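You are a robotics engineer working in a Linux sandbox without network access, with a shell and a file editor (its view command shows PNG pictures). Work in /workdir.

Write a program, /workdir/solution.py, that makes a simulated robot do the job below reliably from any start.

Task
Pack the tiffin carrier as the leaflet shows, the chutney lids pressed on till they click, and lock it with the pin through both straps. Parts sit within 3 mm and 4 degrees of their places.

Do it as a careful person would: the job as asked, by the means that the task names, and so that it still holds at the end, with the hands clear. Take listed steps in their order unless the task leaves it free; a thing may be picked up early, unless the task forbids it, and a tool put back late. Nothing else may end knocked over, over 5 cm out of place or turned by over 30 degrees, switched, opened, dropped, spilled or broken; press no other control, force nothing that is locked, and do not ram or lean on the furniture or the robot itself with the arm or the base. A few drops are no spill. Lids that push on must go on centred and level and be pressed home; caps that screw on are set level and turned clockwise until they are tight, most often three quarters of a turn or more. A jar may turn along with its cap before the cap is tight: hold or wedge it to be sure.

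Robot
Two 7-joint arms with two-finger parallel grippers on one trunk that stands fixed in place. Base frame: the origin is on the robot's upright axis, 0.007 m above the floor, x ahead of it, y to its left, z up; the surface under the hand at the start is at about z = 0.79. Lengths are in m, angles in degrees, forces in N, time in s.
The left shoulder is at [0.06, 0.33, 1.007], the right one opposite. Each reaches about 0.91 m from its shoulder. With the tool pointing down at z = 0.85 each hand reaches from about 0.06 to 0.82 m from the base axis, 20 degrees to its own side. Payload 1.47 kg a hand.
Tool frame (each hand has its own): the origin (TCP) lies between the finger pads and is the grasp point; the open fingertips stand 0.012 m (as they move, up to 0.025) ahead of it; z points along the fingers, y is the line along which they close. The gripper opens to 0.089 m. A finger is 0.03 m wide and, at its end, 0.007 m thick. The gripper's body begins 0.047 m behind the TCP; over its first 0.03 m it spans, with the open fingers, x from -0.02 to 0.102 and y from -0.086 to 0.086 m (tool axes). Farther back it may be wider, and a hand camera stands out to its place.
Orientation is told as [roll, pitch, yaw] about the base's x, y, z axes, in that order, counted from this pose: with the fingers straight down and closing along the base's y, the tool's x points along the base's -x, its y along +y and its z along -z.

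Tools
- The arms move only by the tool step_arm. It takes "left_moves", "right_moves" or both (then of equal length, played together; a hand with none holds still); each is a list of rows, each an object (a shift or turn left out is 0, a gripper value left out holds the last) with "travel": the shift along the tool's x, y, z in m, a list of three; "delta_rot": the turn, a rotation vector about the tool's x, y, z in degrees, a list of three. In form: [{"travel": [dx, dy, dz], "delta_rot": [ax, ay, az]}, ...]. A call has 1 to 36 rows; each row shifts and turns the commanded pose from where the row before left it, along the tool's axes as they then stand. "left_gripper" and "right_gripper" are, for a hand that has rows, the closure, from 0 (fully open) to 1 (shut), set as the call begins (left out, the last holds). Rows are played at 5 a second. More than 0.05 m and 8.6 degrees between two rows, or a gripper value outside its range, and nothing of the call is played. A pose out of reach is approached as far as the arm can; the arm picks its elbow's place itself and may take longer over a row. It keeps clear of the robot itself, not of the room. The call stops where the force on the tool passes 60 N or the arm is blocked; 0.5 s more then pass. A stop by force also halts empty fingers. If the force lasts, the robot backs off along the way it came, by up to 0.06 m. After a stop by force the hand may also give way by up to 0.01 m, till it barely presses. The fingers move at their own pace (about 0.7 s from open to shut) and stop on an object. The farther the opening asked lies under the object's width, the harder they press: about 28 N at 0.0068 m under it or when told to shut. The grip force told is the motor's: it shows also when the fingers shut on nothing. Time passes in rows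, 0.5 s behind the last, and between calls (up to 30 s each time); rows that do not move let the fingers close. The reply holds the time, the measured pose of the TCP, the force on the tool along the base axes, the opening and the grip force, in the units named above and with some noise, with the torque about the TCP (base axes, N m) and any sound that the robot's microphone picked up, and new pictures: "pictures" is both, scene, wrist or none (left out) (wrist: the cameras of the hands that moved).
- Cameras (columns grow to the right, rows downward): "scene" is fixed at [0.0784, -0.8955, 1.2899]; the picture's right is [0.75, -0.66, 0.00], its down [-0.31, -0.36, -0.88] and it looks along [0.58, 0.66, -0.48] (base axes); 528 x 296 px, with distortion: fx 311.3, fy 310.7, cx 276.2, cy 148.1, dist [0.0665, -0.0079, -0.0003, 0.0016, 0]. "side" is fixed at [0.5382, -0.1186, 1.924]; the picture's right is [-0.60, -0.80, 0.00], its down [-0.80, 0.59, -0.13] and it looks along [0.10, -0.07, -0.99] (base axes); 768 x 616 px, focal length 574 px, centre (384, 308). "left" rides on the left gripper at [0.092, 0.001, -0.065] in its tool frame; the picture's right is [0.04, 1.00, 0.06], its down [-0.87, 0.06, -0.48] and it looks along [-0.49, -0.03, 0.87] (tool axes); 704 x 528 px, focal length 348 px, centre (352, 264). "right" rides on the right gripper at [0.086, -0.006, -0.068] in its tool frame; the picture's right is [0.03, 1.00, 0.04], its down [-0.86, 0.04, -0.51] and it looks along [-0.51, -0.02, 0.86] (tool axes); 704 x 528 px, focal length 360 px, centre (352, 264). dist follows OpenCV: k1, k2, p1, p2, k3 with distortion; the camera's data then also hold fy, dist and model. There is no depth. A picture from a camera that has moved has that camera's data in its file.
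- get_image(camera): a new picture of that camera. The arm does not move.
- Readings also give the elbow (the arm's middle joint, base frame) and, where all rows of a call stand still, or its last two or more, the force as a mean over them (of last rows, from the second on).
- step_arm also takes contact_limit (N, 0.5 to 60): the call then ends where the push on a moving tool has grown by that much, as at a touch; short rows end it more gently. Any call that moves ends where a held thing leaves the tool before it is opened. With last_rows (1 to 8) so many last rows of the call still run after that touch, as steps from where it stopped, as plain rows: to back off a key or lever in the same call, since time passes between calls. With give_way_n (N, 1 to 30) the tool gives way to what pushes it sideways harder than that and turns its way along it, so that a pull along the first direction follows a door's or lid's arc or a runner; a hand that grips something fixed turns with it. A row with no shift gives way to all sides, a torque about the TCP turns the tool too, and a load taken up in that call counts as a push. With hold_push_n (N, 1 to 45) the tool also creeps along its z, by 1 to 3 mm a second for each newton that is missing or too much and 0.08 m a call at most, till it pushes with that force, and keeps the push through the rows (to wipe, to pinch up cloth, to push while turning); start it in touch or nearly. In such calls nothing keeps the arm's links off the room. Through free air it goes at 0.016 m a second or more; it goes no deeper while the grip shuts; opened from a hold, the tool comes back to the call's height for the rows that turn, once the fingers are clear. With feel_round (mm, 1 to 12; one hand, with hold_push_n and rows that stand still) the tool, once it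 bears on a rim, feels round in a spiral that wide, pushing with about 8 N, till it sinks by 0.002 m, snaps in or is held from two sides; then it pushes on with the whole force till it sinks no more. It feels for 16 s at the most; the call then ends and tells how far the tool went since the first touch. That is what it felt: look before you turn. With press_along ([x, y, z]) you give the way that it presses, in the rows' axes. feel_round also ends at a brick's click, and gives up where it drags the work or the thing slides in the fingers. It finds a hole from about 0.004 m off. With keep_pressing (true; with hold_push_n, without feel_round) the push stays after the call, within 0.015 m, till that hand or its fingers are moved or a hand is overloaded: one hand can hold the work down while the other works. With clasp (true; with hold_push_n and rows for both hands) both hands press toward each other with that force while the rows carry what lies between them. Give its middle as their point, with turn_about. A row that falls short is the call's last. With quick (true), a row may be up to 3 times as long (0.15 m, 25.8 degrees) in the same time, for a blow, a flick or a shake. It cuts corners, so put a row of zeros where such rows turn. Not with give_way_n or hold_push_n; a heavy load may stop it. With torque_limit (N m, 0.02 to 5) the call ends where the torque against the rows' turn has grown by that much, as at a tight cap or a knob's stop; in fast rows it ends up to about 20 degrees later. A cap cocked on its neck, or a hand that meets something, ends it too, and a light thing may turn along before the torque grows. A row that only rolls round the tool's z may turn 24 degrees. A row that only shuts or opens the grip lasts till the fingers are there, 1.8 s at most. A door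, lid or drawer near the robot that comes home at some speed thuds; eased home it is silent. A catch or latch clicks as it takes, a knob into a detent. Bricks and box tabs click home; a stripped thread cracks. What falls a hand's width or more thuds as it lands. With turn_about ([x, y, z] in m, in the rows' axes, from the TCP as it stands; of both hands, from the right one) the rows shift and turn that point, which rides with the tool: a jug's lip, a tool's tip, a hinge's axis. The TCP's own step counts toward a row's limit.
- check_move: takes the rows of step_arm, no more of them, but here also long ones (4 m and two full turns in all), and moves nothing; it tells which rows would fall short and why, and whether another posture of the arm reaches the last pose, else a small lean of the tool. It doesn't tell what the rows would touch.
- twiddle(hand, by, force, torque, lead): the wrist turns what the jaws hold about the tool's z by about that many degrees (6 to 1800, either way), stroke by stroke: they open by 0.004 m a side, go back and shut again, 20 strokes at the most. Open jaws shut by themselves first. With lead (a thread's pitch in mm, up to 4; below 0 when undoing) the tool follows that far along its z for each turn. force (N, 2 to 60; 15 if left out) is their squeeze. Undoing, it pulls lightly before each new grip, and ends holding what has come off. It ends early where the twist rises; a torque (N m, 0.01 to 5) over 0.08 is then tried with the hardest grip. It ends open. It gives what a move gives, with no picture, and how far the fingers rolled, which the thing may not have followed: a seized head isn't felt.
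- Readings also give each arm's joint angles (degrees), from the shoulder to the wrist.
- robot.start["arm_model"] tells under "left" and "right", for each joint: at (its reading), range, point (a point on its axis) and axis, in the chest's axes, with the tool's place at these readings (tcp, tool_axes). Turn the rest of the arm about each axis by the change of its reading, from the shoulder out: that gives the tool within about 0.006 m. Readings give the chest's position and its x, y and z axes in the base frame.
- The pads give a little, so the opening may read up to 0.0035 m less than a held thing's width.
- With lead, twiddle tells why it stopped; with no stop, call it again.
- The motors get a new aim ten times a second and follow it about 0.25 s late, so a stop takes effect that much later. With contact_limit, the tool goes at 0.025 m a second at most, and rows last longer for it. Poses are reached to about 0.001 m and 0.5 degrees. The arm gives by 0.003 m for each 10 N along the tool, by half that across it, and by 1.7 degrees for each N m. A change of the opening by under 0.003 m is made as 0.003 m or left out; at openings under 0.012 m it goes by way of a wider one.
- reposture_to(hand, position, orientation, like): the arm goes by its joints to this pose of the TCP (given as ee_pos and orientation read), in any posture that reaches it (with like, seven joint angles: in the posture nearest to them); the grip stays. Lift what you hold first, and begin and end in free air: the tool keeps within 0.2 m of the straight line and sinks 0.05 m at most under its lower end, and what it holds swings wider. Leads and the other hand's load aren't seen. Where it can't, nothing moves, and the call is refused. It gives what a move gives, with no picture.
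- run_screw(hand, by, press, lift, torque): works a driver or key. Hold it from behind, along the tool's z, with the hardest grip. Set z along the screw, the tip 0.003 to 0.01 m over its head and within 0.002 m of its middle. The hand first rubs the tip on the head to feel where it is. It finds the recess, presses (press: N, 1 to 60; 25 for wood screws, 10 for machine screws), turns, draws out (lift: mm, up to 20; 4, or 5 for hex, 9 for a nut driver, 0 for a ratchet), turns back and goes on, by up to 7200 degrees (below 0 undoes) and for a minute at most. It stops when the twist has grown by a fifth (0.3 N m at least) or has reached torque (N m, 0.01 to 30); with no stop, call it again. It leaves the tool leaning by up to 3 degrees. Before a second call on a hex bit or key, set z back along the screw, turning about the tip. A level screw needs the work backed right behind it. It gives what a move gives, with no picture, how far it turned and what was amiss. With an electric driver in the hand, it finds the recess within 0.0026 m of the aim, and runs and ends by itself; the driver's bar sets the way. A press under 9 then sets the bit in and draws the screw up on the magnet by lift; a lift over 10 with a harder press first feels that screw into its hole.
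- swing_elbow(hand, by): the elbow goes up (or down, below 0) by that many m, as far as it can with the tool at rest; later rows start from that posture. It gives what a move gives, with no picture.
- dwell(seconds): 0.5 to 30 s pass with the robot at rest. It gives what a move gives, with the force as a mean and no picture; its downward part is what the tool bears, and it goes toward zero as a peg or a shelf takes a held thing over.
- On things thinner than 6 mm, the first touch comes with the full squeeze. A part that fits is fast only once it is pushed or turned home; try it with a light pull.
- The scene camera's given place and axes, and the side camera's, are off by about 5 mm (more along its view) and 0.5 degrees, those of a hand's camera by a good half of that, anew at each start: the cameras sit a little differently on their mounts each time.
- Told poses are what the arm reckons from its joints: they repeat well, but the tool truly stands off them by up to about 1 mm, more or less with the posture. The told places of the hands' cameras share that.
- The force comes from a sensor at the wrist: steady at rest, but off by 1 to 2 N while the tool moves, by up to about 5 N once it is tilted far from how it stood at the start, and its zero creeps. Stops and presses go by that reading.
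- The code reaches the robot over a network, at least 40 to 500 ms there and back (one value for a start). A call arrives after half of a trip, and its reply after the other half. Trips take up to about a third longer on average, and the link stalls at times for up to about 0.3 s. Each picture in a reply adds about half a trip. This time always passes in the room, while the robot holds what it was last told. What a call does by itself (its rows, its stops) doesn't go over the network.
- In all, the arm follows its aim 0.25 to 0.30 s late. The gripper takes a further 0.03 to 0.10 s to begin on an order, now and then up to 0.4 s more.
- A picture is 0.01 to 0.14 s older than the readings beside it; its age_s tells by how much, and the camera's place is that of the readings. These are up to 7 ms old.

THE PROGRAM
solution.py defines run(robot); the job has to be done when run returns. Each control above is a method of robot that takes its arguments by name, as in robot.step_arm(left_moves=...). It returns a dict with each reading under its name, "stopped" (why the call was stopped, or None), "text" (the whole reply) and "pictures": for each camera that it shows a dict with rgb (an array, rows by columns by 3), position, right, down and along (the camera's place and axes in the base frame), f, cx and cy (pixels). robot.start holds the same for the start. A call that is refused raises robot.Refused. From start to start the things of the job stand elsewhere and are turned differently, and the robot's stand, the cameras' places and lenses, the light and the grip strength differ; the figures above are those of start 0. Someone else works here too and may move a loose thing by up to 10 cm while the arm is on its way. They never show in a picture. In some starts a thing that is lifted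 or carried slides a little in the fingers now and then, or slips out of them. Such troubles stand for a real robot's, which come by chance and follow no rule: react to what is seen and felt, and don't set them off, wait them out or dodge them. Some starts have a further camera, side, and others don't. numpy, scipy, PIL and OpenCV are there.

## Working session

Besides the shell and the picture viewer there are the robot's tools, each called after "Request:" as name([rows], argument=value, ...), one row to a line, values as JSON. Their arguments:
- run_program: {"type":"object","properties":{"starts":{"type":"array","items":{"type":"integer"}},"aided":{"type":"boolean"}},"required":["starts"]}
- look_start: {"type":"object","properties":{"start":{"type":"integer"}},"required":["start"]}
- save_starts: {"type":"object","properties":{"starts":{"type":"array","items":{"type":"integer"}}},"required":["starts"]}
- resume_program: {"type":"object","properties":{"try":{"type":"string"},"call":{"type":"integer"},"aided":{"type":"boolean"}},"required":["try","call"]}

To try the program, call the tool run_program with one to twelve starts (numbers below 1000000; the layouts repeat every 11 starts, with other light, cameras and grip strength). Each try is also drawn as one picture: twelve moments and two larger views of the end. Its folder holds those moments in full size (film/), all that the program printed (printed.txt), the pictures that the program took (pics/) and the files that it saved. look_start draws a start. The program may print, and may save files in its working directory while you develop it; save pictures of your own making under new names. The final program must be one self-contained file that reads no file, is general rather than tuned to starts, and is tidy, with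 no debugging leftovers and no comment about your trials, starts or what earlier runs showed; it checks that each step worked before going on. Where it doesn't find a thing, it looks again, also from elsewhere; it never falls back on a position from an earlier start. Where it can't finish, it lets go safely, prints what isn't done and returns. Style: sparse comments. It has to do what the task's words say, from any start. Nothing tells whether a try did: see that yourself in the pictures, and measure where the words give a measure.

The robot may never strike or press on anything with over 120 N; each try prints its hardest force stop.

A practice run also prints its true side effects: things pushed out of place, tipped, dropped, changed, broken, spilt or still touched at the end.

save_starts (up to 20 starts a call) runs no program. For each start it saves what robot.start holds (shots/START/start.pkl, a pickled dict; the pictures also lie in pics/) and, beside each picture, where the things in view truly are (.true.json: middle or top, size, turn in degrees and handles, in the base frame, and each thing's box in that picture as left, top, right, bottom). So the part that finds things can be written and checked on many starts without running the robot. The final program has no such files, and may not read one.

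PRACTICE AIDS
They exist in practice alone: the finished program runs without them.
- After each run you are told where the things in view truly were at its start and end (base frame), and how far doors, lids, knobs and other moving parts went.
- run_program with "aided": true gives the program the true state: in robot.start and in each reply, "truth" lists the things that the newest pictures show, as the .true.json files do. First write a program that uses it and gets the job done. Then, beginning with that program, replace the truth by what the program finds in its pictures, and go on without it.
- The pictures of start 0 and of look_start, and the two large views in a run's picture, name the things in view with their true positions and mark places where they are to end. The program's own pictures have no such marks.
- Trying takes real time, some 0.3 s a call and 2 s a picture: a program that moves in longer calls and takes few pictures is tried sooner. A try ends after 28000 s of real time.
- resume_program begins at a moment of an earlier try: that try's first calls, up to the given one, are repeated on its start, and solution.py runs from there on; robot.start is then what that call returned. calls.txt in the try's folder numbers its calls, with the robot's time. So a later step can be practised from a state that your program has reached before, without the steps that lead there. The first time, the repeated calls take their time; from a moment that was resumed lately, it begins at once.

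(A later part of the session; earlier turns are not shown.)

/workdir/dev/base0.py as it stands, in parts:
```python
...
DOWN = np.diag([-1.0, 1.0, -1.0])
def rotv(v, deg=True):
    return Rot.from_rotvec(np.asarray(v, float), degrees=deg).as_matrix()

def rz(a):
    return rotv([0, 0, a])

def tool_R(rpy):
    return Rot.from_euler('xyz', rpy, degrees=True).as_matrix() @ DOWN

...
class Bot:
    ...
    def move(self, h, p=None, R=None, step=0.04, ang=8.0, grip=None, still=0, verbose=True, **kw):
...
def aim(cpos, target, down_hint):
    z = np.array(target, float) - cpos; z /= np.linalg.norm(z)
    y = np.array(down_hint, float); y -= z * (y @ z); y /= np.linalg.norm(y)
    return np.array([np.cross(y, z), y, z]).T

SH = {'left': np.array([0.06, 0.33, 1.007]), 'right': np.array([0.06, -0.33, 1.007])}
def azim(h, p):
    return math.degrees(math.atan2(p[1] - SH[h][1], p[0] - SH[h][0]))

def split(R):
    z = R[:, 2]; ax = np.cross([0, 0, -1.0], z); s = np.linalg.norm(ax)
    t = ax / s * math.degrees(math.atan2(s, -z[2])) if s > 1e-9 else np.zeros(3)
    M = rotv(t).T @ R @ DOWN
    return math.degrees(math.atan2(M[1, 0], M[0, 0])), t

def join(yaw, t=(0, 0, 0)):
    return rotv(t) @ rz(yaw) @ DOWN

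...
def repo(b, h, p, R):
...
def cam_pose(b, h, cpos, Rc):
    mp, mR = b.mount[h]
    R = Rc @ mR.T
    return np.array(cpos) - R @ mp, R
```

View /workdir/v/a.png

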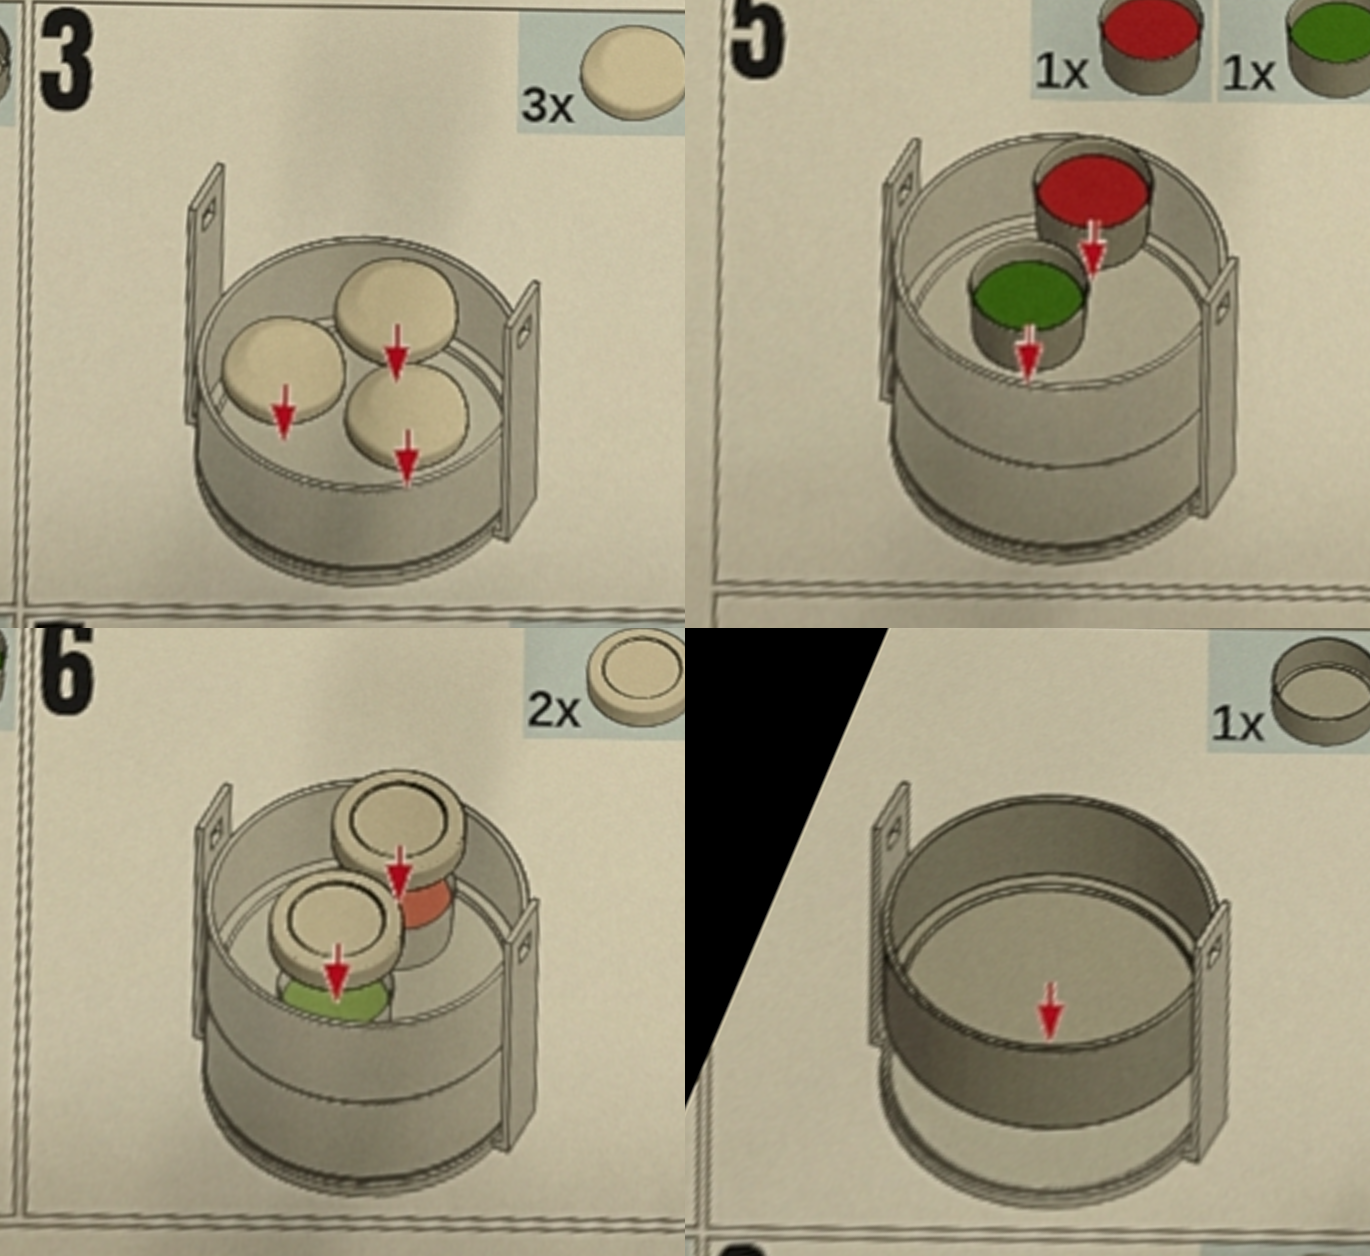

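View /workdir/v/b.png

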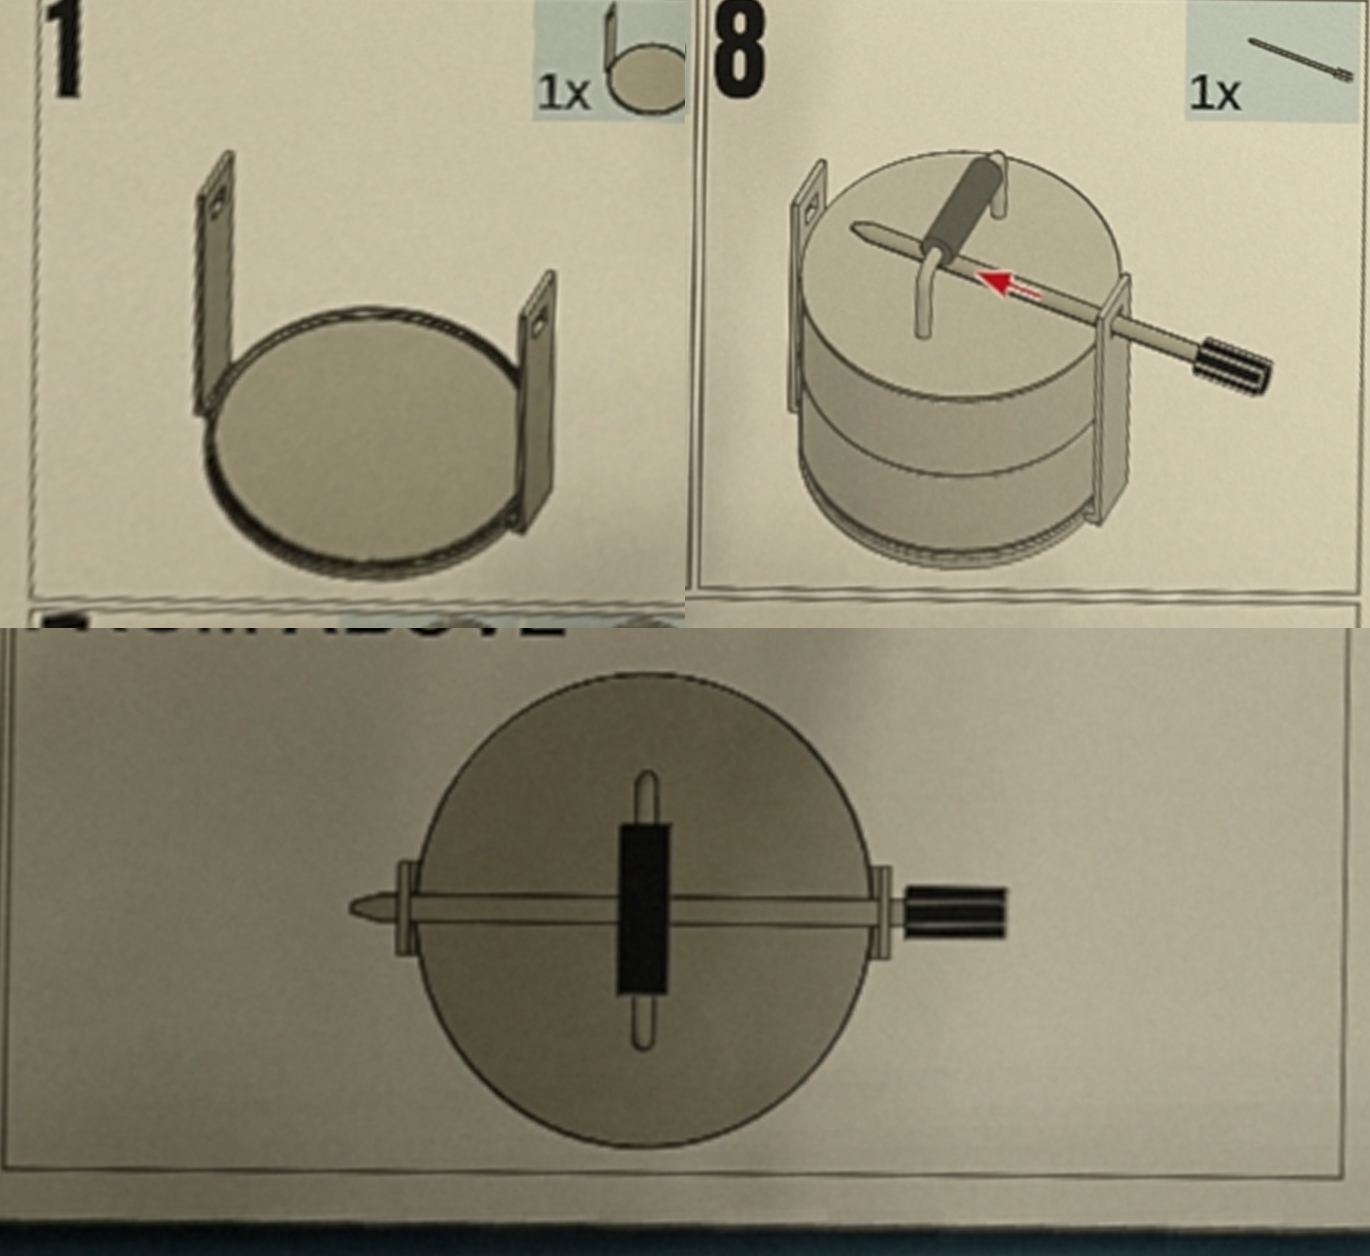

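```bash
cd /workdir/dev; cat > base1.py <<'E'

def tip_off(w):
    return -0.030 + math.sqrt(0.055 ** 2 - (w / 2 - 0.009) ** 2)

def closure(w):
    return float(np.clip(1 - w / 0.0889, 0, 1))

def reach(h, p, R):
    d = np.asarray(p) - 0.247 * R[:, 2] - SH[h]
    a = d @ R[:, 2]
    return 0.649 - math.hypot(a, np.linalg.norm(d - a * R[:, 2]) - 0.076)

def hand_R(cam_dir, lean=0.0, side=0.0):
    # cam_dir: heading of tool +x; lean>0 swings the fingertips toward it
    return rz(cam_dir + 180) @ DOWN @ rotv([side, 0, 0]) @ rotv([0, lean, 0])

class Arm:
    def __init__(self, b, h):
        self.b = b; self.h = h
    @property
    def p(self): return np.array(self.b.s[self.h + '_ee_pos'], float)
    @property
    def R(self): return tool_R(self.b.s[self.h + '_orientation'])
    @property
    def w(self): return self.b.s[self.h + '_gripper_width']
    @property
    def F(self): return np.array(self.b.s[self.h + '_wrist_force'])
    def rows(self, pts, step, ang):
        p, R = self.p, self.R
        yaw, t = split(R)
        q7 = self.b.s[self.h + '_joint angles'][6]
        guess = azim(self.h, p) + 180 + (q7 if self.h == 'left' else -q7)
        yaw += 360 * round((guess - yaw) / 360)
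        out = []
        for p1, R1 in pts:
            p1 = np.array(p1, float)
            y1, t1 = split(R1); az = azim(self.h, p1); y1 = az + (y1 - az) % 360
            n = max(1, math.ceil(np.linalg.norm(p1 - p) / step), math.ceil((abs(y1 - yaw) + np.linalg.norm(t1 - t)) / ang))
            p0 = p
            for i in range(1, n + 1):
                f = i / n
                pn = p0 + (p1 - p0) * f; Rn = join(yaw + (y1 - yaw) * f, t + (t1 - t) * f)
                out.append({'travel': (R.T @ (pn - p)).tolist(), 'delta_rot': Rot.from_matrix(R.T @ Rn).as_rotvec(degrees=True).tolist()})
                p, R = pn, Rn
            yaw, t = y1, t1
        return out
    def path(self, pts, step=0.045, ang=8.4, width=None, still=0, tag='', **kw):
        rows = self.rows(pts, step, ang) + [{'travel': [0, 0, 0]}] * still
        if width is not None: kw[self.h + '_gripper'] = closure(width)
        while rows:
            self.b.s = s = self.b.r.step_arm(**{self.h + '_moves': rows[:36]}, **kw); rows = rows[36:]
            if s['stopped']: break
        self.log(tag, pts[-1] if pts else None)
        return s
    def log(self, tag, goal=None):
        s = self.b.s; h = self.h
        e = '' if goal is None else 'err %s %s' % (((self.p - goal[0]) * 1000).round(1), Rot.from_matrix(self.R @ goal[1].T).as_rotvec(degrees=True).round(1))
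        known = ('t', 'stopped', 'text', 'pictures', 'truth', 'chest position', 'chest axes')
        extra = {k: v for k, v in s.items() if k not in known and k not in self.b.r.start}
        print(s['t'], h, tag, self.p, e, 'F', s[h + '_wrist_force'], 'M', s[h + '_moment'], 'w', self.w, s[h + '_grasp_force'], s['stopped'] or '', extra or '')
    def go(self, p=None, R=None, **kw):
        return self.path([(self.p if p is None else np.array(p, float), self.R if R is None else R)], **kw)
    def grip(self, w, tag='grip'):
        return self.path([], width=w, still=1, tag=tag)
    def snap(self, name):
        s = self.b.r.get_image(camera=self.h)
        d = dict(s['pictures'][self.h]); d['truth'] = s.get('truth'); d['hand'] = self.h
        d['p'] = self.p; d['R'] = self.R; d['w'] = self.w; d['q'] = self.b.s[self.h + '_joint angles']
        pickle.dump(d, open(name + '.pkl', 'wb'))
        return d

def truth(robot, cam='side'):
    T = {}
    for t in robot.get_image(camera=cam)['truth']:
        T.setdefault(t['name'], []).append(t)
    return T

def home(b):
    for h, y in (('right', -0.36), ('left', 0.36)):
        a = Arm(b, h)
        b.move(h, a.p * [1, 1, 0] + [0, 0, max(1.12, a.p[2])], verbose=False)
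    for h, y in (('right', -0.36), ('left', 0.36)):
        repo(b, h, [0.42, y, 1.12], join(180))
UP = np.array([0, 0, 1.0])
def heading(a): return np.array([math.cos(math.radians(a)), math.sin(math.radians(a)), 0])
E
cat > e2.py <<'E'

def run(robot):
    b = Bot(robot); L = Arm(b, 'left'); A = Arm(b, 'right')
    home(b)
    T = truth(robot)
    fr = T['tiffin frame'][0]; z0 = fr['foot_top_z'][0]; s = fr['size'][0] / 0.128
    xy = lambda t: np.array(t['centre'][:2] + [z0])
    F = xy(fr); fy = fr['yaw']
    # low looks
    def look(a, name, tgt, az, el, d):
        cp = tgt + d * (heading(az) * math.cos(math.radians(el)) + UP * math.sin(math.radians(el)))
        p, R = cam_pose(b, a.h, cp, aim(cp, tgt, UP))
        a.path([(a.p * [1, 1, 0] + UP * (z0 + .22), a.R), (p * [1, 1, 0] + UP * (z0 + .22), R), (p, R)], tag=name, still=2)
        a.snap(name)
    hole = F + heading(fy) * .064 * s + UP * .098 * s
    R = hand_R(fy, -25)
    A.go(hole + heading(fy) * 0.03 + UP * .1, R); A.go(hole + heading(fy) * 0.03 + UP * .0, R, still=2); A.snap('hole')
    A.go(hole + heading(fy) * 0.03 + UP * .1, R)
    # idli squeeze
    I = min(T['idli'], key=lambda t: np.linalg.norm(xy(t) - SH['left']))
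    D = T.get('steel idli dish'); dc = np.mean([xy(t) for t in T['idli']], 0)
    c = xy(I); d = I['size'][0]
    v = c - dc; az = math.degrees(math.atan2(v[1], v[0]))
    if math.cos(math.radians(az)) < 0: az += 180
    R = hand_R(az)
    L.go(c + UP * 0.12, R, width=d + .012); L.snap('idli_hover')
    L.go(c + UP * (0.008 + tip_off(d)), R, step=0.015)
    for w in (d + .004, d + .001, d - .002):
        L.grip(w, 'idli %.4f' % w)
    L.go(L.p + UP * 0.04, still=3); L.snap('idli_held'); print([t for t in truth(robot)['idli']])
    L.go(L.p - UP * 0.04, step=0.01); L.grip(d + .012); L.go(L.p + UP * 0.15); L.snap('idli_after')
    L.go([0.42, 0.36, 1.05], join(180))
    # tin
    tin = min(T['tiffin tin'], key=lambda t: np.linalg.norm(xy(t) - SH['right'])); c = xy(tin)
    R = hand_R(fy); g = c + heading(fy - 90) * 0.058 * s
    A.go(c + UP * 0.2, R); A.go(c + UP * 0.14, R, still=2); A.snap('tin_hover')
    A.go(g + UP * 0.14, R, width=0.03)
    A.go(g + UP * (0.0445 * s), R, step=0.02, still=3); A.grip(0)
    A.go(g + UP * 0.2, R, still=3, tag='lifted'); print(A.snap('tin_held')['truth'])
    g2 = F + heading(fy - 90) * 0.058 * s
    A.go(g2 + UP * 0.2, R, still=3); d = A.snap('tin_over'); print(d['truth'])
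    t = max([t for t in d['truth'] if t['name'] == 'tiffin tin'], key=lambda t: t['centre'][2])
    g2 = A.p + F - xy(t); g2[2] = z0
    A.go(g2 + UP * 0.18, R)
    A.go(g2 + UP * 0.04 * s, R, contact_limit=5, tag='down')
    A.go(still=3, tag='rest')
    A.grip(0.02); A.go(A.p + UP * 0.12); A.go(F + UP * 0.2, width=0.089, still=2); print(A.snap('tin_in')['truth'])
    A.go([0.42, -0.36, 1.05], join(180))
E
cat base0.py base1.py e2.py > ../solution.py
```

```text
(no output)
```

Request:
run_program(starts=[10], aided=true)

```text
start 10: the program ran to its end; ended at 61 s after 41 calls; force stops 0; side effects: none; picture: runs/005_start10/film.png
truly, at the start (base frame, m): tiffin frame middle [0.734, -0.198, 0.753], turned -102.0 degrees; tiffin tin middle [0.578, -0.077, 0.716], turned 156.0 degrees; tiffin tin middle [0.571, -0.25, 0.716], turned -173.0 degrees; idli middle [0.716, 0.253, 0.706], turned -74.0 degrees; idli middle [0.656, 0.265, 0.706], turned -41.0 degrees; idli middle [0.64, 0.199, 0.706], turned -3.0 degrees; mint chutney pot middle [0.641, -0.371, 0.704], turned 148.0 degrees; tomato chutney pot middle [0.616, -0.472, 0.704], turned 158.0 degrees; tiffin lid middle [0.746, -0.004, 0.717], turned -60.0 degrees; locking pin middle [0.727, -0.406, 0.697], turned -73.0 degrees; chutney pot lid middle [0.514, -0.345, 0.697], turned 151.0 degrees; chutney pot lid middle [0.494, -0.445, 0.697], turned 150.0 degrees; steel idli dish middle [0.677, 0.226, 0.702], turned 179.0 degrees
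truly, at the end (base frame, m): tiffin frame middle [0.734, -0.198, 0.753], turned -102.0 degrees; tiffin tin middle [0.578, -0.077, 0.716], turned 156.0 degrees; tiffin tin middle [0.734, -0.197, 0.721], turned -173.0 degrees; idli middle [0.716, 0.253, 0.706], turned -74.0 degrees; idli middle [0.655, 0.265, 0.706], turned -41.0 degrees; idli middle [0.64, 0.198, 0.706], turned -4.0 degrees; mint chutney pot middle [0.641, -0.371, 0.704], turned 148.0 degrees; tomato chutney pot middle [0.616, -0.472, 0.704], turned 158.0 degrees; tiffin lid middle [0.746, -0.004, 0.717], turned -60.0 degrees; locking pin middle [0.727, -0.406, 0.697], turned -73.0 degrees; chutney pot lid middle [0.514, -0.345, 0.697], turned 151.0 degrees; chutney pot lid middle [0.494, -0.445, 0.697], turned 150.0 degrees
 err [ 0.2 -0.2  0.4] [ 0.1 -0.1 -0.1] F [0.7, 0.2, 0.6] M [-0.02, 0.09, 0.0] w 0.02 0.0  {"right joints allow a turn about the tool's z of": [70.0, -310.0]}
58.0 right  [ 0.7339 -0.1981  0.8904] err [-0.1 -0.1 -0.6] [-0.1  0.1  0.1] F [0.4, 0.0, 0.1] M [0.0, 0.07, 0.0] w 0.0888 0.0  {'left_mean force': [-0.11, 0.1, 0.04], 'right_mean force': [0.52, -0.2, 0.36], "right joints allow a turn about the tool's z of": [70.0, -300.0]}
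[{'name': 'tiffin frame', 'centre': [0.734, -0.198, 0.753], 'size': [0.145, 0.134, 0.125], 'yaw': -102.0, 'tilt': 0, 'foot_top_z': [0.691, 0.816]}, {'name': 'tiffin tin', 'centre': [0.578, -0.077, 0.716], 'size': [0.134, 0.134, 0.051], 'yaw': 156.0, 'tilt': 0, 'foot_top_z': [0.691, 0.741]}, {'name': 'tiffin tin', 'centre': [0.734, -0.197, 0.721], 'size': [0.134, 0.134, 0.051], 'yaw': -173.0, 'tilt': 0, 'foot_top_z': [0.696, 0.746]}, {'name': 'idli', 'centre': [0.716, 0.253, 0.706], 'size': [0.05, 0.05, 0.022], 'yaw': -74.0, 'tilt': 0, 'foot_top_z': [0.695, 0.717]}, {'name': 'idli', 'centre': [0.655, 0.265, 0.706], 'size': [0.05, 0.05, 0.022], 'yaw': -41.0, 'tilt': 0, 'foot_top_z': [0.695, 0.717]}, {'name': 'idli', 'centre': [0.64, 0.198, 0.706], 'size': [0.05, 0.05, 0.022], 'yaw': -4.0, 'tilt': 0, 'foot_top_z': [0.695, 0.717]}, {'name': 'mint chutney pot', 'centre': [0.641, -0.371, 0.704], 'size': [0.049, 0.049, 0.027], 'yaw': 148.0, 'tilt': 0, 'foot_top_z': [0.691, 0.718]}, {'name': 'tomato chutney pot', 'centre': [0.616, -0.472, 0.704], 'size': [0.049, 0.049, 0.027], 'yaw': 158.0, 'tilt': 0, 'foot_top_z': [0.691, 0.718]}, {'name': 'tiffin lid', 'centre': [0.746, -0.004, 0.717], 'size': [0.134, 0.134, 0.052], 'yaw': -60.0, 'tilt': 0, 'foot_top_z': [0.691, 0.743]}, {'name': 'locking pin', 'centre': [0.727, -0.406, 0.697], 'size': [0.193, 0.015, 0.015], 'yaw': -73.0, 'tilt': 1, 'foot_top_z': [0.687, 0.706]}, {'name': 'chutney pot lid', 'centre': [0.514, -0.345, 0.697], 'size': [0.057, 0.057, 0.012], 'yaw': 151.0, 'tilt': 0, 'foot_top_z': [0.691, 0.703]}, {'name': 'chutney pot lid', 'centre': [0.494, -0.445, 0.697], 'size': [0.057, 0.057, 0.012], 'yaw': 150.0, 'tilt': 0, 'foot_top_z': [0.691, 0.703]}, {'name': 'leaflet', 'centre': [0.991, -0.149, 0.813], 'size': [0.403, 0.196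, 0.244], 'yaw': -99.0, 'tilt': 0, 'foot_top_z': [0.691, 0.934]}]
61.2 right  [ 0.4195 -0.3599  1.0486] err [-0.5  0.1 -1.4] [0.1 0.2 0.4] F [0.3, -0.3, -0.3] M [0.04, 0.03, -0.01] w 0.0888 0.1  {"right joints allow a turn about the tool's z of": [190.0, -240.0]}
```

```bash
cd /workdir; sed -i "s/extra = {k: v for k, v in s.items() if k not in known and k not in self.b.r.start}/extra = {k: v for k, v in s.items() if k not in known and k not in self.b.r.start and 'allow' not in k and not ('mean' in k and h not in k)}/" dev/base1.py; grep -v "^\[{" runs/005_start10/printed.txt | sed -E 's/"(left|right) joints allow[^]]*\]//; s/.(left|right)_mean force.: /mf/g' | cut -c1-260; python3 -c "
import pickle,cv2,numpy as np
D=lambda n: pickle.load(open(f'runs/005_start10/{n}.pkl','rb'))
L=lambda n: D(n)['rgb'][...,::-1]
cv2.imwrite('v/a.png',np.vstack([np.hstack([L('hole'),L('idli_hover')]),np.hstack([L('idli_held'),L('tin_hover')]),np.hstack([L('tin_over'),L('tin_in')])]))
for n in ('tin_held','tin_over','idli_held'): print(n,[t for t in D(n)['truth'] if t['name'] in('tiffin tin','idli') and t['centre'][2]>.73])
"
```

```text
repo right [ -5. -22.   0. 113.   0.  88.  -5.] 0.0001 -> [-3.2, -21.8, -1.3, 113.3, -0.4, 88.3, -4.4] [-0.4 -0.3  0.1] 6.9
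repo left [ -5. -22.  -0. 113.  -0.  88.  -5.] 0.0001 -> [-5.9, -21.5, 0.8, 113.0, 0.3, 88.8, -4.9] [-0.6  0.2  0.2] 10.5
14.4 right  [ 0.7125 -0.2985  0.9008] err [-0.2 -0.2 -1.2] [ 0.1  0.4 -0.3] F [0.0, 0.8, 0.6] M [-0.13, 0.01, 0.0] w 0.0888 0.0  {}
16.0 right  [ 0.7127 -0.2984  0.8019] err [ 0.  -0.1 -0.1] [-0.3 -0.4  0.4] F [0.0, 0.7, 0.5] M [-0.12, 0.01, -0.01] w 0.0888 0.0  {mf[-0.17, 0.05, -0.2], mf[0.0, 0.44, 0.27], }
17.4 right  [ 0.7129 -0.2982  0.9027] err [0.2 0.1 0.7] [-0.  -0.2 -0.2] F [0.0, 0.5, 0.8] M [-0.11, 0.02, 0.0] w 0.0888 0.1  {}
20.0 left  [0.6416 0.1987 0.812 ] err [ 1.6 -0.3  1. ] [ 0.1 -0.3 -0.3] F [0.0, 0.2, 0.5] M [-0.03, -0.01, -0.01] w 0.062 0.0  {}
22.1 left  [0.6398 0.1991 0.7215] err [-0.2  0.1 -0.1] [-0.1 -0.1  0.2] F [0.3, 0.4, 0.1] M [-0.06, 0.04, 0.0] w 0.062 0.1  {}
23.1 left idli 0.0540 [0.6394 0.1992 0.7211]  F [0.3, 0.2, 0.0] M [-0.03, 0.05, 0.0] w 0.054 0.1  {mf[0.39, 0.24, 0.06], mf[-0.09, 0.64, 0.57], }
24.4 left idli 0.0510 [0.6394 0.1992 0.7211]  F [0.4, 0.3, 0.0] M [-0.04, 0.06, 0.0] w 0.0508 0.0  {mf[0.4, 0.24, 0.07], mf[-0.08, 0.64, 0.56], }
25.7 left idli 0.0480 [0.6394 0.1991 0.7213]  F [0.4, 0.0, 0.4] M [-0.02, 0.06, 0.0] w 0.0488 1.8  {mf[0.42, 0.13, 0.26], mf[-0.09, 0.64, 0.57], }
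27.1 left  [0.6392 0.1986 0.7613] err [-0.2 -0.5 -0. ] [0. 0. 0.] F [0.0, 0.0, -0.4] M [0.01, 0.0, 0.0] w 0.0488 1.2  {mf[-0.16, 0.0, 0.02], mf[-0.05, 0.65, 0.6], }
28.8 left  [0.6398 0.1983 0.7214] err [ 0.6 -0.3  0.1] [ 0.   0.  -0.1] F [0.1, 0.0, 0.1] M [0.0, -0.01, -0.01] w 0.0488 1.0  {}
29.8 left grip [0.6397 0.1984 0.7214]  F [0.0, 0.2, -0.2] M [-0.02, 0.0, 0.0] w 0.0624 0.1  {mf[-0.03, 0.08, -0.1], mf[0.0, 0.71, 0.56], }
32.0 left  [0.6398 0.1984 0.8704] err [ 0.1  0.  -1. ] [0. 0. 0.] F [0.1, 0.2, 0.1] M [-0.02, 0.03, -0.01] w 0.0624 0.0  {}
34.2 left  [0.4196 0.3598 1.0494] err [-0.4 -0.2 -0.6] [-0.1  0.3  0.3] F [0.2, 0.1, -0.3] M [-0.01, 0.04, 0.0] w 0.0624 0.1  {}
35.8 right  [ 0.5714 -0.2498  0.8915] err [0.4 0.2 0.5] [0.4 0.  0.1] F [0.2, -0.1, 0.1] M [0.02, 0.04, 0.0] w 0.0888 0.1  {}
37.2 right  [ 0.5706 -0.2501  0.831 ] err [-0.4 -0.1  0. ] [-0.   0.3  0.1] F [-0.1, -0.1, -0.1] M [0.02, 0.0, 0.01] w 0.0888 0.0  {mf[-0.04, 0.02, 0.0], mf[0.34, -0.06, -0.31], }
38.4 right  [ 0.5063 -0.2364  0.8312] err [-0.4 -0.1  0.2] [-0.1 -0.1  0. ] F [0.2, -0.2, 0.0] M [0.03, 0.03, 0.01] w 0.03 0.1  {}
40.6 right  [ 0.5072 -0.2358  0.7403] err [ 0.5  0.5 -1.1] [-0.1 -0.1 -0.1] F [0.1, -0.1, 0.0] M [0.01, 0.02, 0.0] w 0.03 0.1  {mf[0.04, 0.0, 0.01], mf[0.33, -0.04, -0.17], }
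41.8 right grip [ 0.5071 -0.2359  0.7416]  F [-0.1, -0.6, 0.6] M [0.14, -0.01, -0.04] w 0.0052 26.4  {mf[0.09, 0.02, 0.02], mf[0.04, -0.15, 0.1], }
43.7 right lifted [ 0.5067 -0.2366  0.8904] err [-0.  -0.3 -0.6] [-0.1  0.2 -0.1] F [0.3, -0.2, -2.8] M [0.06, 0.21, 0.0] w 0.0052 26.8  {mf[-0.21, 0.06, -0.04], mf[0.01, -0.18, -2.43], }
45.9 right  [ 0.6689 -0.1849  0.8909] err [-0.8 -0.6 -0.1] [ 0.2 -0.2 -0. ] F [0.2, -0.1, -2.6] M [0.05, 0.2, 0.01] w 0.0052 27.0  {mf[-0.16, 0.06, 0.14], mf[0.74, 0.02, -2.68], }
46.9 right  [ 0.6718 -0.1838  0.8712] err [0.9 0.1 0.2] [-0.3  0.2 -0. ] F [0.1, -0.5, -3.3] M [0.12, 0.18, -0.01] w 0.0052 27.0  {}
52.9 right down [ 0.6713 -0.1832  0.7466] err [ 0.4  0.7 10.3] [ 0.  -0.3 -0. ] F [0.1, 0.1, -1.7] M [-0.03, 0.14, 0.0] w 0.0052 27.1 stopped in row 3 (right hand): the force on the tool changed by as much as was asked; the commanded pose now lies on the row's
54.3 right rest [ 0.6714 -0.1831  0.7467] err [0.1 0.1 0.1] [0. 0. 0.] F [0.3, -0.2, -2.2] M [0.01, 0.16, -0.01] w 0.0052 26.8  {mf[-0.08, -0.09, -0.02], mf[0.14, -0.13, -2.13], }
55.3 right grip [ 0.6716 -0.183   0.7462]  F [0.2, 0.3, -0.1] M [-0.04, 0.03, 0.0] w 0.02 0.0  {mf[-0.1, -0.08, -0.01], mf[0.15, -0.06, -0.54], }
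56.6 right  [ 0.6718 -0.1832  0.8666] err [ 0.2 -0.2  0.4] [ 0.1 -0.1 -0.1] F [0.7, 0.2, 0.6] M [-0.02, 0.09, 0.0] w 0.02 0.0  {}
58.0 right  [ 0.7339 -0.1981  0.8904] err [-0.1 -0.1 -0.6] [-0.1  0.1  0.1] F [0.4, 0.0, 0.1] M [0.0, 0.07, 0.0] w 0.0888 0.0  {mf[-0.11, 0.1, 0.04], mf[0.52, -0.2, 0.36], }
61.2 right  [ 0.4195 -0.3599  1.0486] err [-0.5  0.1 -1.4] [0.1 0.2 0.4] F [0.3, -0.3, -0.3] M [0.04, 0.03, -0.01] w 0.0888 0.1  {}
tin_held [{'name': 'tiffin tin', 'centre': [0.569, -0.251, 0.864], 'size': [0.134, 0.134, 0.051], 'yaw': -173.0, 'tilt': 1, 'foot_top_z': [0.838, 0.89]}]
tin_over [{'name': 'tiffin tin', 'centre': [0.732, -0.199, 0.865], 'size': [0.134, 0.134, 0.051], 'yaw': -173.0, 'tilt': 0, 'foot_top_z': [0.839, 0.891]}]
idli_held [{'name': 'idli', 'centre': [0.639, 0.198, 0.746], 'size': [0.05, 0.05, 0.022], 'yaw': -3.0, 'tilt': 0, 'foot_top_z': [0.734, 0.757]}]
```

View /workdir/v/a.png

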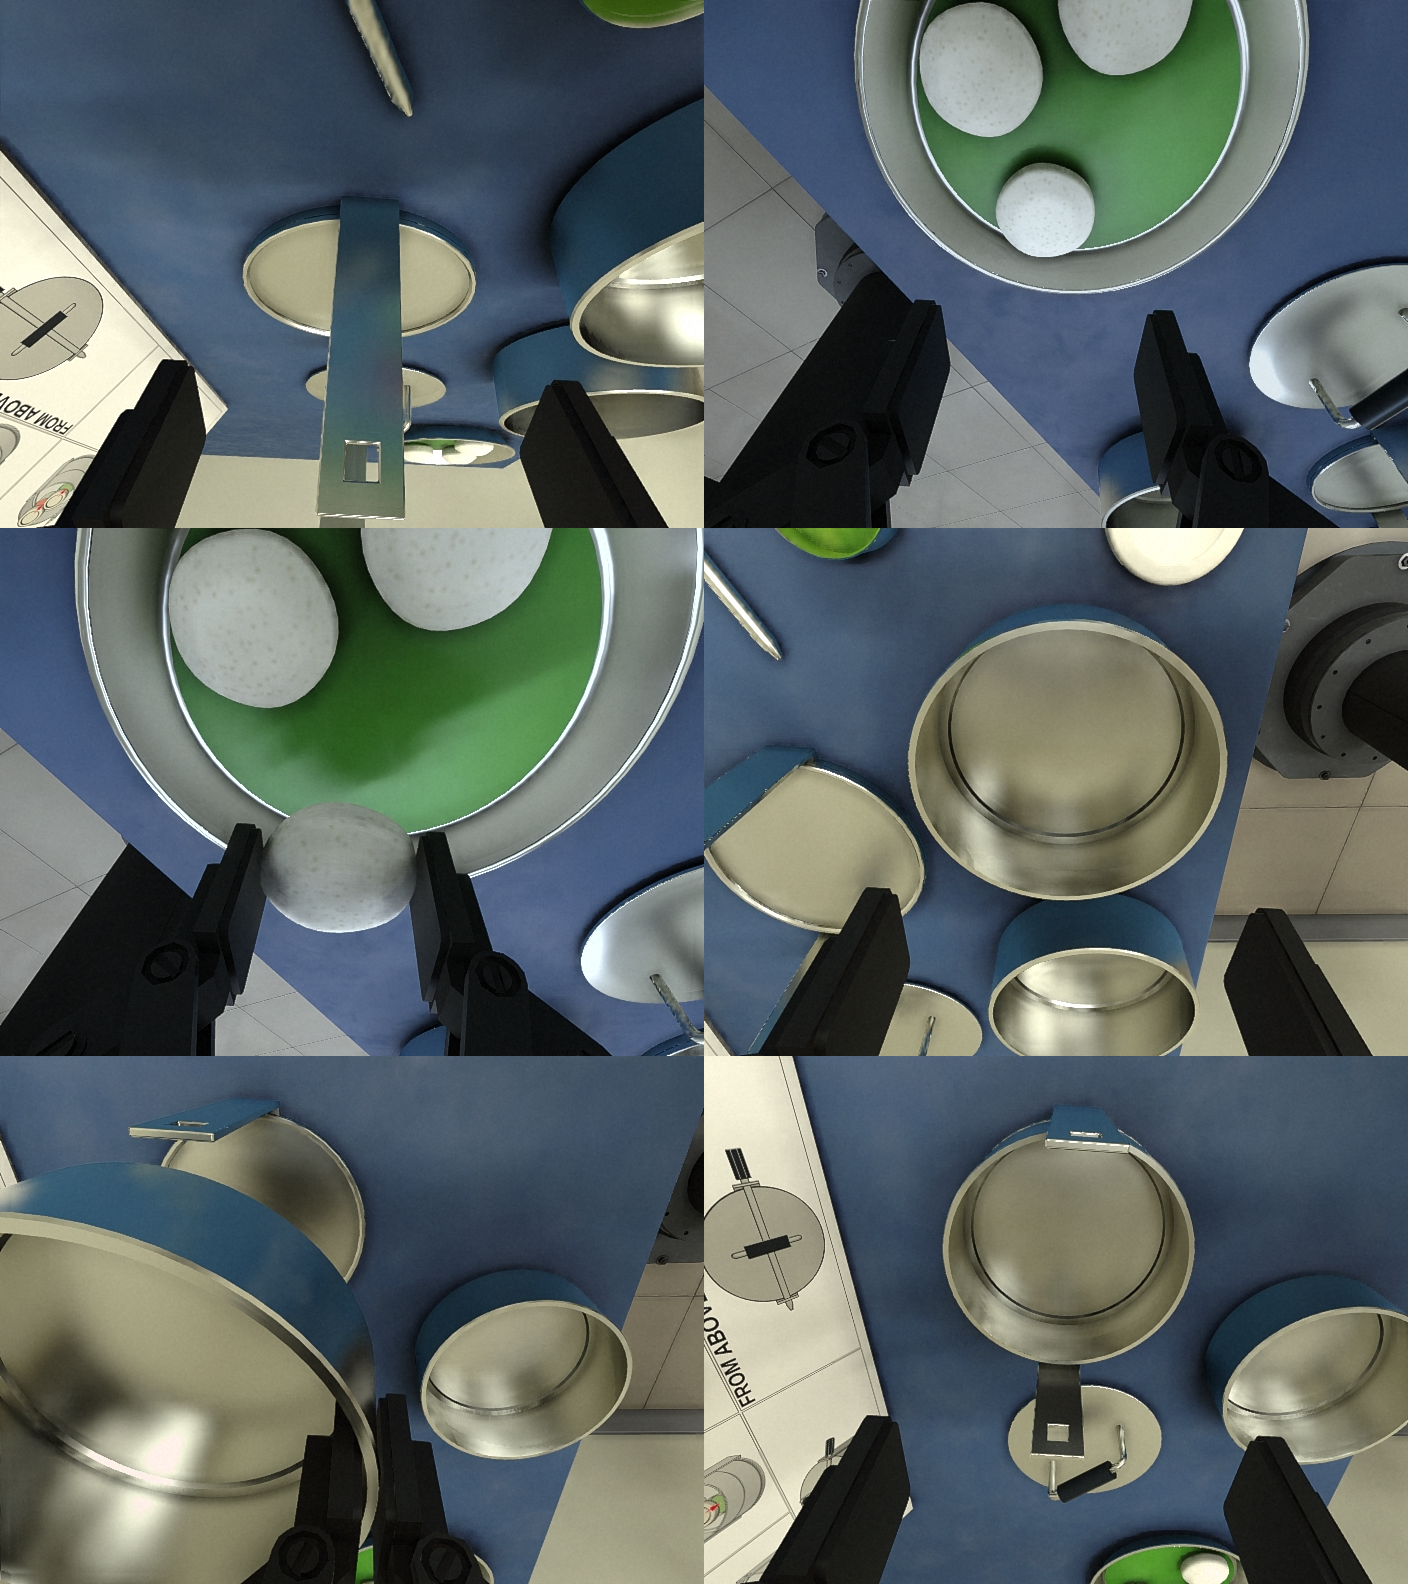

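```bash
cd /workdir/dev; cat > e3.py <<'E'

def run(robot):
    b = Bot(robot); L = Arm(b, 'left'); A = Arm(b, 'right')
    T = truth(robot)
    fr = T['tiffin frame'][0]; z0 = fr['foot_top_z'][0]; s = fr['size'][0] / 0.128
    xy = lambda t: np.array(t['centre'][:2] + [z0])
    F = xy(fr); fy = fr['yaw']
    def show(d, *names):
        for t in d['truth']:
            if t['name'] in names: print('     ', t['name'], t['centre'], t['yaw'], t['tilt'], t['foot_top_z'])
    tin = max(T['tiffin tin'], key=lambda t: np.linalg.norm(xy(t) - F)); c = xy(tin)
    R = hand_R(fy, 20); g = c + heading(fy - 90) * 0.0565 * s
    A.go(g + UP * 0.2, R, width=0.03); A.go(g + UP * 0.12, R)
    A.go(g + UP * (0.0445 * s) - 0.012 * R[:, 2] - UP * .008, R, step=0.02, still=2); off = A.p - c; A.grip(0)
    A.go(g + UP * 0.2, R, still=3, tag='lifted'); show(A.snap('tin_held'), 'tiffin tin')
    A.go(F + off + UP * 0.15, R, still=3)
    A.go(F + off + UP * 0.13 + heading(fy) * 0.0035, R)
    A.go(A.p - UP * 0.1, R, contact_limit=5, tag='down')
    print(b.s['text'])
    A.grip(0.02); A.go(A.p + UP * 0.1); A.go(F + UP * 0.2, hand_R(fy), width=0.089, still=2); d = A.snap('tin_in'); show(d, 'tiffin tin', 'tiffin frame')
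    t2 = max([t for t in d['truth'] if t['name'] == 'tiffin tin'], key=lambda t: t['centre'][2]); F = xy(t2)
    R = hand_R(fy + 90)
    for name, sg in (('tomato chutney pot', 1), ('mint chutney pot', -1)):
        c = xy(T[name][0]); w = 0.043 * s
        A.path([(c + UP * 0.2, R), (c + UP * 0.09, R)], width=w + 0.014, still=1); A.snap(name[:4] + '_hover')
        A.go(c + UP * (0.005 + tip_off(w)), R, step=0.02, still=1); A.grip(w - 0.004)
        t = F + heading(fy + 90) * sg * 0.0265 * s
        A.path([(c + UP * 0.17, R), (t + UP * 0.17, R)], still=1); A.go(t + UP * 0.15, R); show(A.snap(name[:4] + '_held'), name)
        A.go(t + UP * 0.06, R, contact_limit=4, tag='down'); A.grip(w + 0.006); A.go(A.p + UP * 0.1, R)
        d = A.snap(name[:4] + '_in'); show(d, name)
    for lid, name, e in zip(T['chutney pot lid'], ('tomato chutney pot', 'mint chutney pot'), (0, 0.002)):
        c = xy(lid); w = 0.05 * s
        t = xy([t for t in d['truth'] if t['name'] == name][0]) + heading(fy + 90) * e
        A.path([(c + UP * 0.18, R), (c + UP * 0.08, R)], width=w + 0.014, still=1); A.snap('cap_hover')
        A.go(c + UP * (0.002 + tip_off(w)), R, step=0.02, still=1); A.grip(0)
        A.path([(c + UP * 0.17, R), (t + UP * 0.17, R)], still=1); A.go(t + UP * 0.13, R); show(A.snap(name[:4] + 'cap_held'), 'chutney pot lid')
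        A.go(t + UP * 0.06, R, contact_limit=3, tag='touch'); show(A.snap(name[:4] + 'cap_touch'), 'chutney pot lid', name)
        for i in range(12):
            b.s = robot.step_arm(right_moves=[{'travel': [0, 0, .0012]}]); A.log('push')
            if A.F[2] > 35: break
        show(A.snap(name[:4] + 'cap_pushed'), 'chutney pot lid', name)
        b.s = robot.step_arm(right_moves=[{'travel': [0, 0, -.0003 * A.F[2]]}]); A.log('ease')
        A.grip(w + 0.006); A.go(A.p + UP * 0.07, R)
        show(A.snap(name[:4] + 'cap_in'), 'chutney pot lid', name)
        A.go(t + UP * 0.125, R, width=0.012)
        A.go(t + UP * 0.08, R, contact_limit=40, tag='press'); print(b.s['text'][-600:])
        A.go(t + UP * 0.19, R); A.grip(0.089); show(A.snap(name[:4] + 'cap_done'), 'chutney pot lid', name)
    lid = T['tiffin lid'][0]; c = xy(lid)
    R = hand_R(lid['yaw'] + 90, 18)
    A.path([(c + UP * 0.2 - heading(30) * .03, R), (c + UP * 0.12, R)], width=0.04, still=1); A.snap('lid_hover')
    A.go(c + UP * 0.0395 * s - R[:, 2] * 0.012, R, step=0.02, still=1); A.grip(0)
    R2 = hand_R(fy + 90, 18); t = F + UP * 0.0395 * s - R2[:, 2] * 0.012
    A.path([(c + UP * 0.19 - heading(30) * .02, R), (t + UP * .15, R2)], still=1); A.go(t + UP * .135, R2); show(A.snap('lid_held'), 'tiffin lid')
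    A.go(t + UP * .07, R2, contact_limit=4, tag='down'); A.grip(0.04); A.go(A.p + UP * .1); show(A.snap('lid_in'), 'tiffin lid', 'tiffin frame', 'tiffin tin')
E
cat base0.py base1.py e3.py > ../solution.py
```

```text
(no output)
```

Request:
resume_program(try="005_start10", call=41, aided=true)

```text
start 10: the program ran to its end; ended at 198 s after 109 calls; force stops 0; side effects: none; picture: runs/006_start10/film.png
truly, at the start (base frame, m): tiffin frame middle [0.734, -0.198, 0.753], turned -102.0 degrees; tiffin tin middle [0.578, -0.077, 0.716], turned 156.0 degrees; tiffin tin middle [0.571, -0.25, 0.716], turned -173.0 degrees; idli middle [0.716, 0.253, 0.706], turned -74.0 degrees; idli middle [0.656, 0.265, 0.706], turned -41.0 degrees; idli middle [0.64, 0.199, 0.706], turned -3.0 degrees; mint chutney pot middle [0.641, -0.371, 0.704], turned 148.0 degrees; tomato chutney pot middle [0.616, -0.472, 0.704], turned 158.0 degrees; tiffin lid middle [0.746, -0.004, 0.717], turned -60.0 degrees; locking pin middle [0.727, -0.406, 0.697], turned -73.0 degrees; chutney pot lid middle [0.514, -0.345, 0.697], turned 151.0 degrees; chutney pot lid middle [0.494, -0.445, 0.697], turned 150.0 degrees; steel idli dish middle [0.677, 0.226, 0.702], turned 179.0 degrees
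truly, at the end (base frame, m): tiffin frame middle [0.734, -0.198, 0.753], turned -103.0 degrees; tiffin tin middle [0.736, -0.199, 0.767], turned 157.0 degrees; tiffin tin middle [0.735, -0.199, 0.721], turned -173.0 degrees; idli middle [0.716, 0.253, 0.706], turned -74.0 degrees; idli middle [0.655, 0.265, 0.706], turned -41.0 degrees; idli middle [0.64, 0.198, 0.706], turned -4.0 degrees; mint chutney pot middle [0.713, -0.192, 0.759], turned 149.0 degrees; tomato chutney pot middle [0.771, -0.204, 0.759], turned 157.0 degrees; tiffin lid middle [0.735, -0.2, 0.816], turned -103.0 degrees; locking pin middle [0.727, -0.406, 0.697], turned -73.0 degrees; chutney pot lid middle [0.771, -0.204, 0.771], turned 151.0 degrees; chutney pot lid middle [0.713, -0.191, 0.772], turned 149.0 degrees; leaflet middle [0.991, -0.149, 0.813], turned -99.0 degrees
he tool's z of: [160.0, -220.0]
chest position: [-0.0, -0.0001, 1.0071]
chest axes: [[1.0, 0.0, 0.0001], [0.0, 1.0, 0.0], [-0.0001, 0.0, 1.0]]
stopped in row 2 (right hand): the force on the tool changed by as much as was asked; the commanded pose now lies on the row's line, as far along as the tool got
182.0 right  [ 0.7054 -0.1959  0.8793] err [-0.6 -0.5 -1.7] [-0.1 -0.3 -0. ] F [0.2, -0.4, -0.5] M [0.07, 0.04, 0.0] w 0.0116 0.0  
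183.4 right grip [ 0.7063 -0.1956  0.8793]  F [0.3, -0.2, 0.0] M [0.03, 0.06, 0.01] w 0.0884 0.0  {'right_mean force': [0.07, -0.25, -0.14]}
      mint chutney pot [0.713, -0.192, 0.759] 149.0 0 [0.745, 0.773]
      chutney pot lid [0.771, -0.204, 0.771] 151.0 0 [0.765, 0.777]
      chutney pot lid [0.713, -0.191, 0.772] 149.0 0 [0.766, 0.778]
186.4 right  [ 0.7462 -0.0041  0.8105] err [ 0.2 -0.1 -0.5] [ 0.1 -0.   0. ] F [0.0, 0.1, 0.1] M [-0.01, 0.02, 0.01] w 0.0404 0.0  
188.1 right  [ 0.7428 -0.0066  0.7472] err [ 0.  -0.7  0. ] [-0.2 -0.2  0. ] F [0.2, -0.1, -0.4] M [0.03, 0.04, 0.02] w 0.0404 0.1  
189.3 right grip [ 0.7425 -0.006   0.7464]  F [0.1, 0.0, 0.2] M [0.0, 0.04, 0.01] w 0.0148 27.8  {'right_mean force': [0.05, 0.18, 0.08]}
192.2 right  [ 0.7317 -0.2004  0.8985] err [ 1.3 -0.2  1.3] [-0.1  0.3  0.2] F [0.4, 0.1, -1.5] M [0.0, 0.08, 0.0] w 0.0148 27.7  
193.0 right  [ 0.7295 -0.2001  0.882 ] err [-0.9  0.1 -0.2] [ 0.1 -0.3 -0.2] F [0.4, -0.2, -1.3] M [0.04, 0.07, 0.01] w 0.0148 28.0  
      tiffin lid [0.734, -0.201, 0.852] -102.0 0 [0.826, 0.879]
195.4 right down [ 0.7298 -0.1996  0.847 ] err [-0.6  0.6 29.8] [ 0.1 -0.2 -0.2] F [0.0, 0.3, -1.5] M [0.02, 0.03, 0.0] w 0.0148 28.1 stopped in row 2 (right hand): the force on the tool changed by as much as was asked; the commanded pose now lies on the row's line, as far along as the tool got {'stopped in row 2 (right hand)': "the force on the tool changed by as much as was asked; the commanded pose now lies on the row's line, as far along as the tool got"}
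196.4 right grip [ 0.7299 -0.1997  0.8473]  F [0.1, -0.1, -0.4] M [0.02, 0.0, 0.02] w 0.04 0.1  {'right_mean force': [0.13, 0.02, -0.57]}
197.7 right  [ 0.7304 -0.1995  0.9479] err [0.5 0.2 0.6] [-0.1  0.3  0.1] F [0.3, -0.1, -0.1] M [0.03, 0.05, 0.01] w 0.04 0.0  
      tiffin frame [0.734, -0.198, 0.753] -103.0 0 [0.691, 0.816]
      tiffin tin [0.736, -0.199, 0.767] 157.0 0 [0.741, 0.792]
      tiffin tin [0.735, -0.199, 0.721] -173.0 0 [0.696, 0.746]
      tiffin lid [0.735, -0.2, 0.816] -103.0 2 [0.788, 0.844]
```

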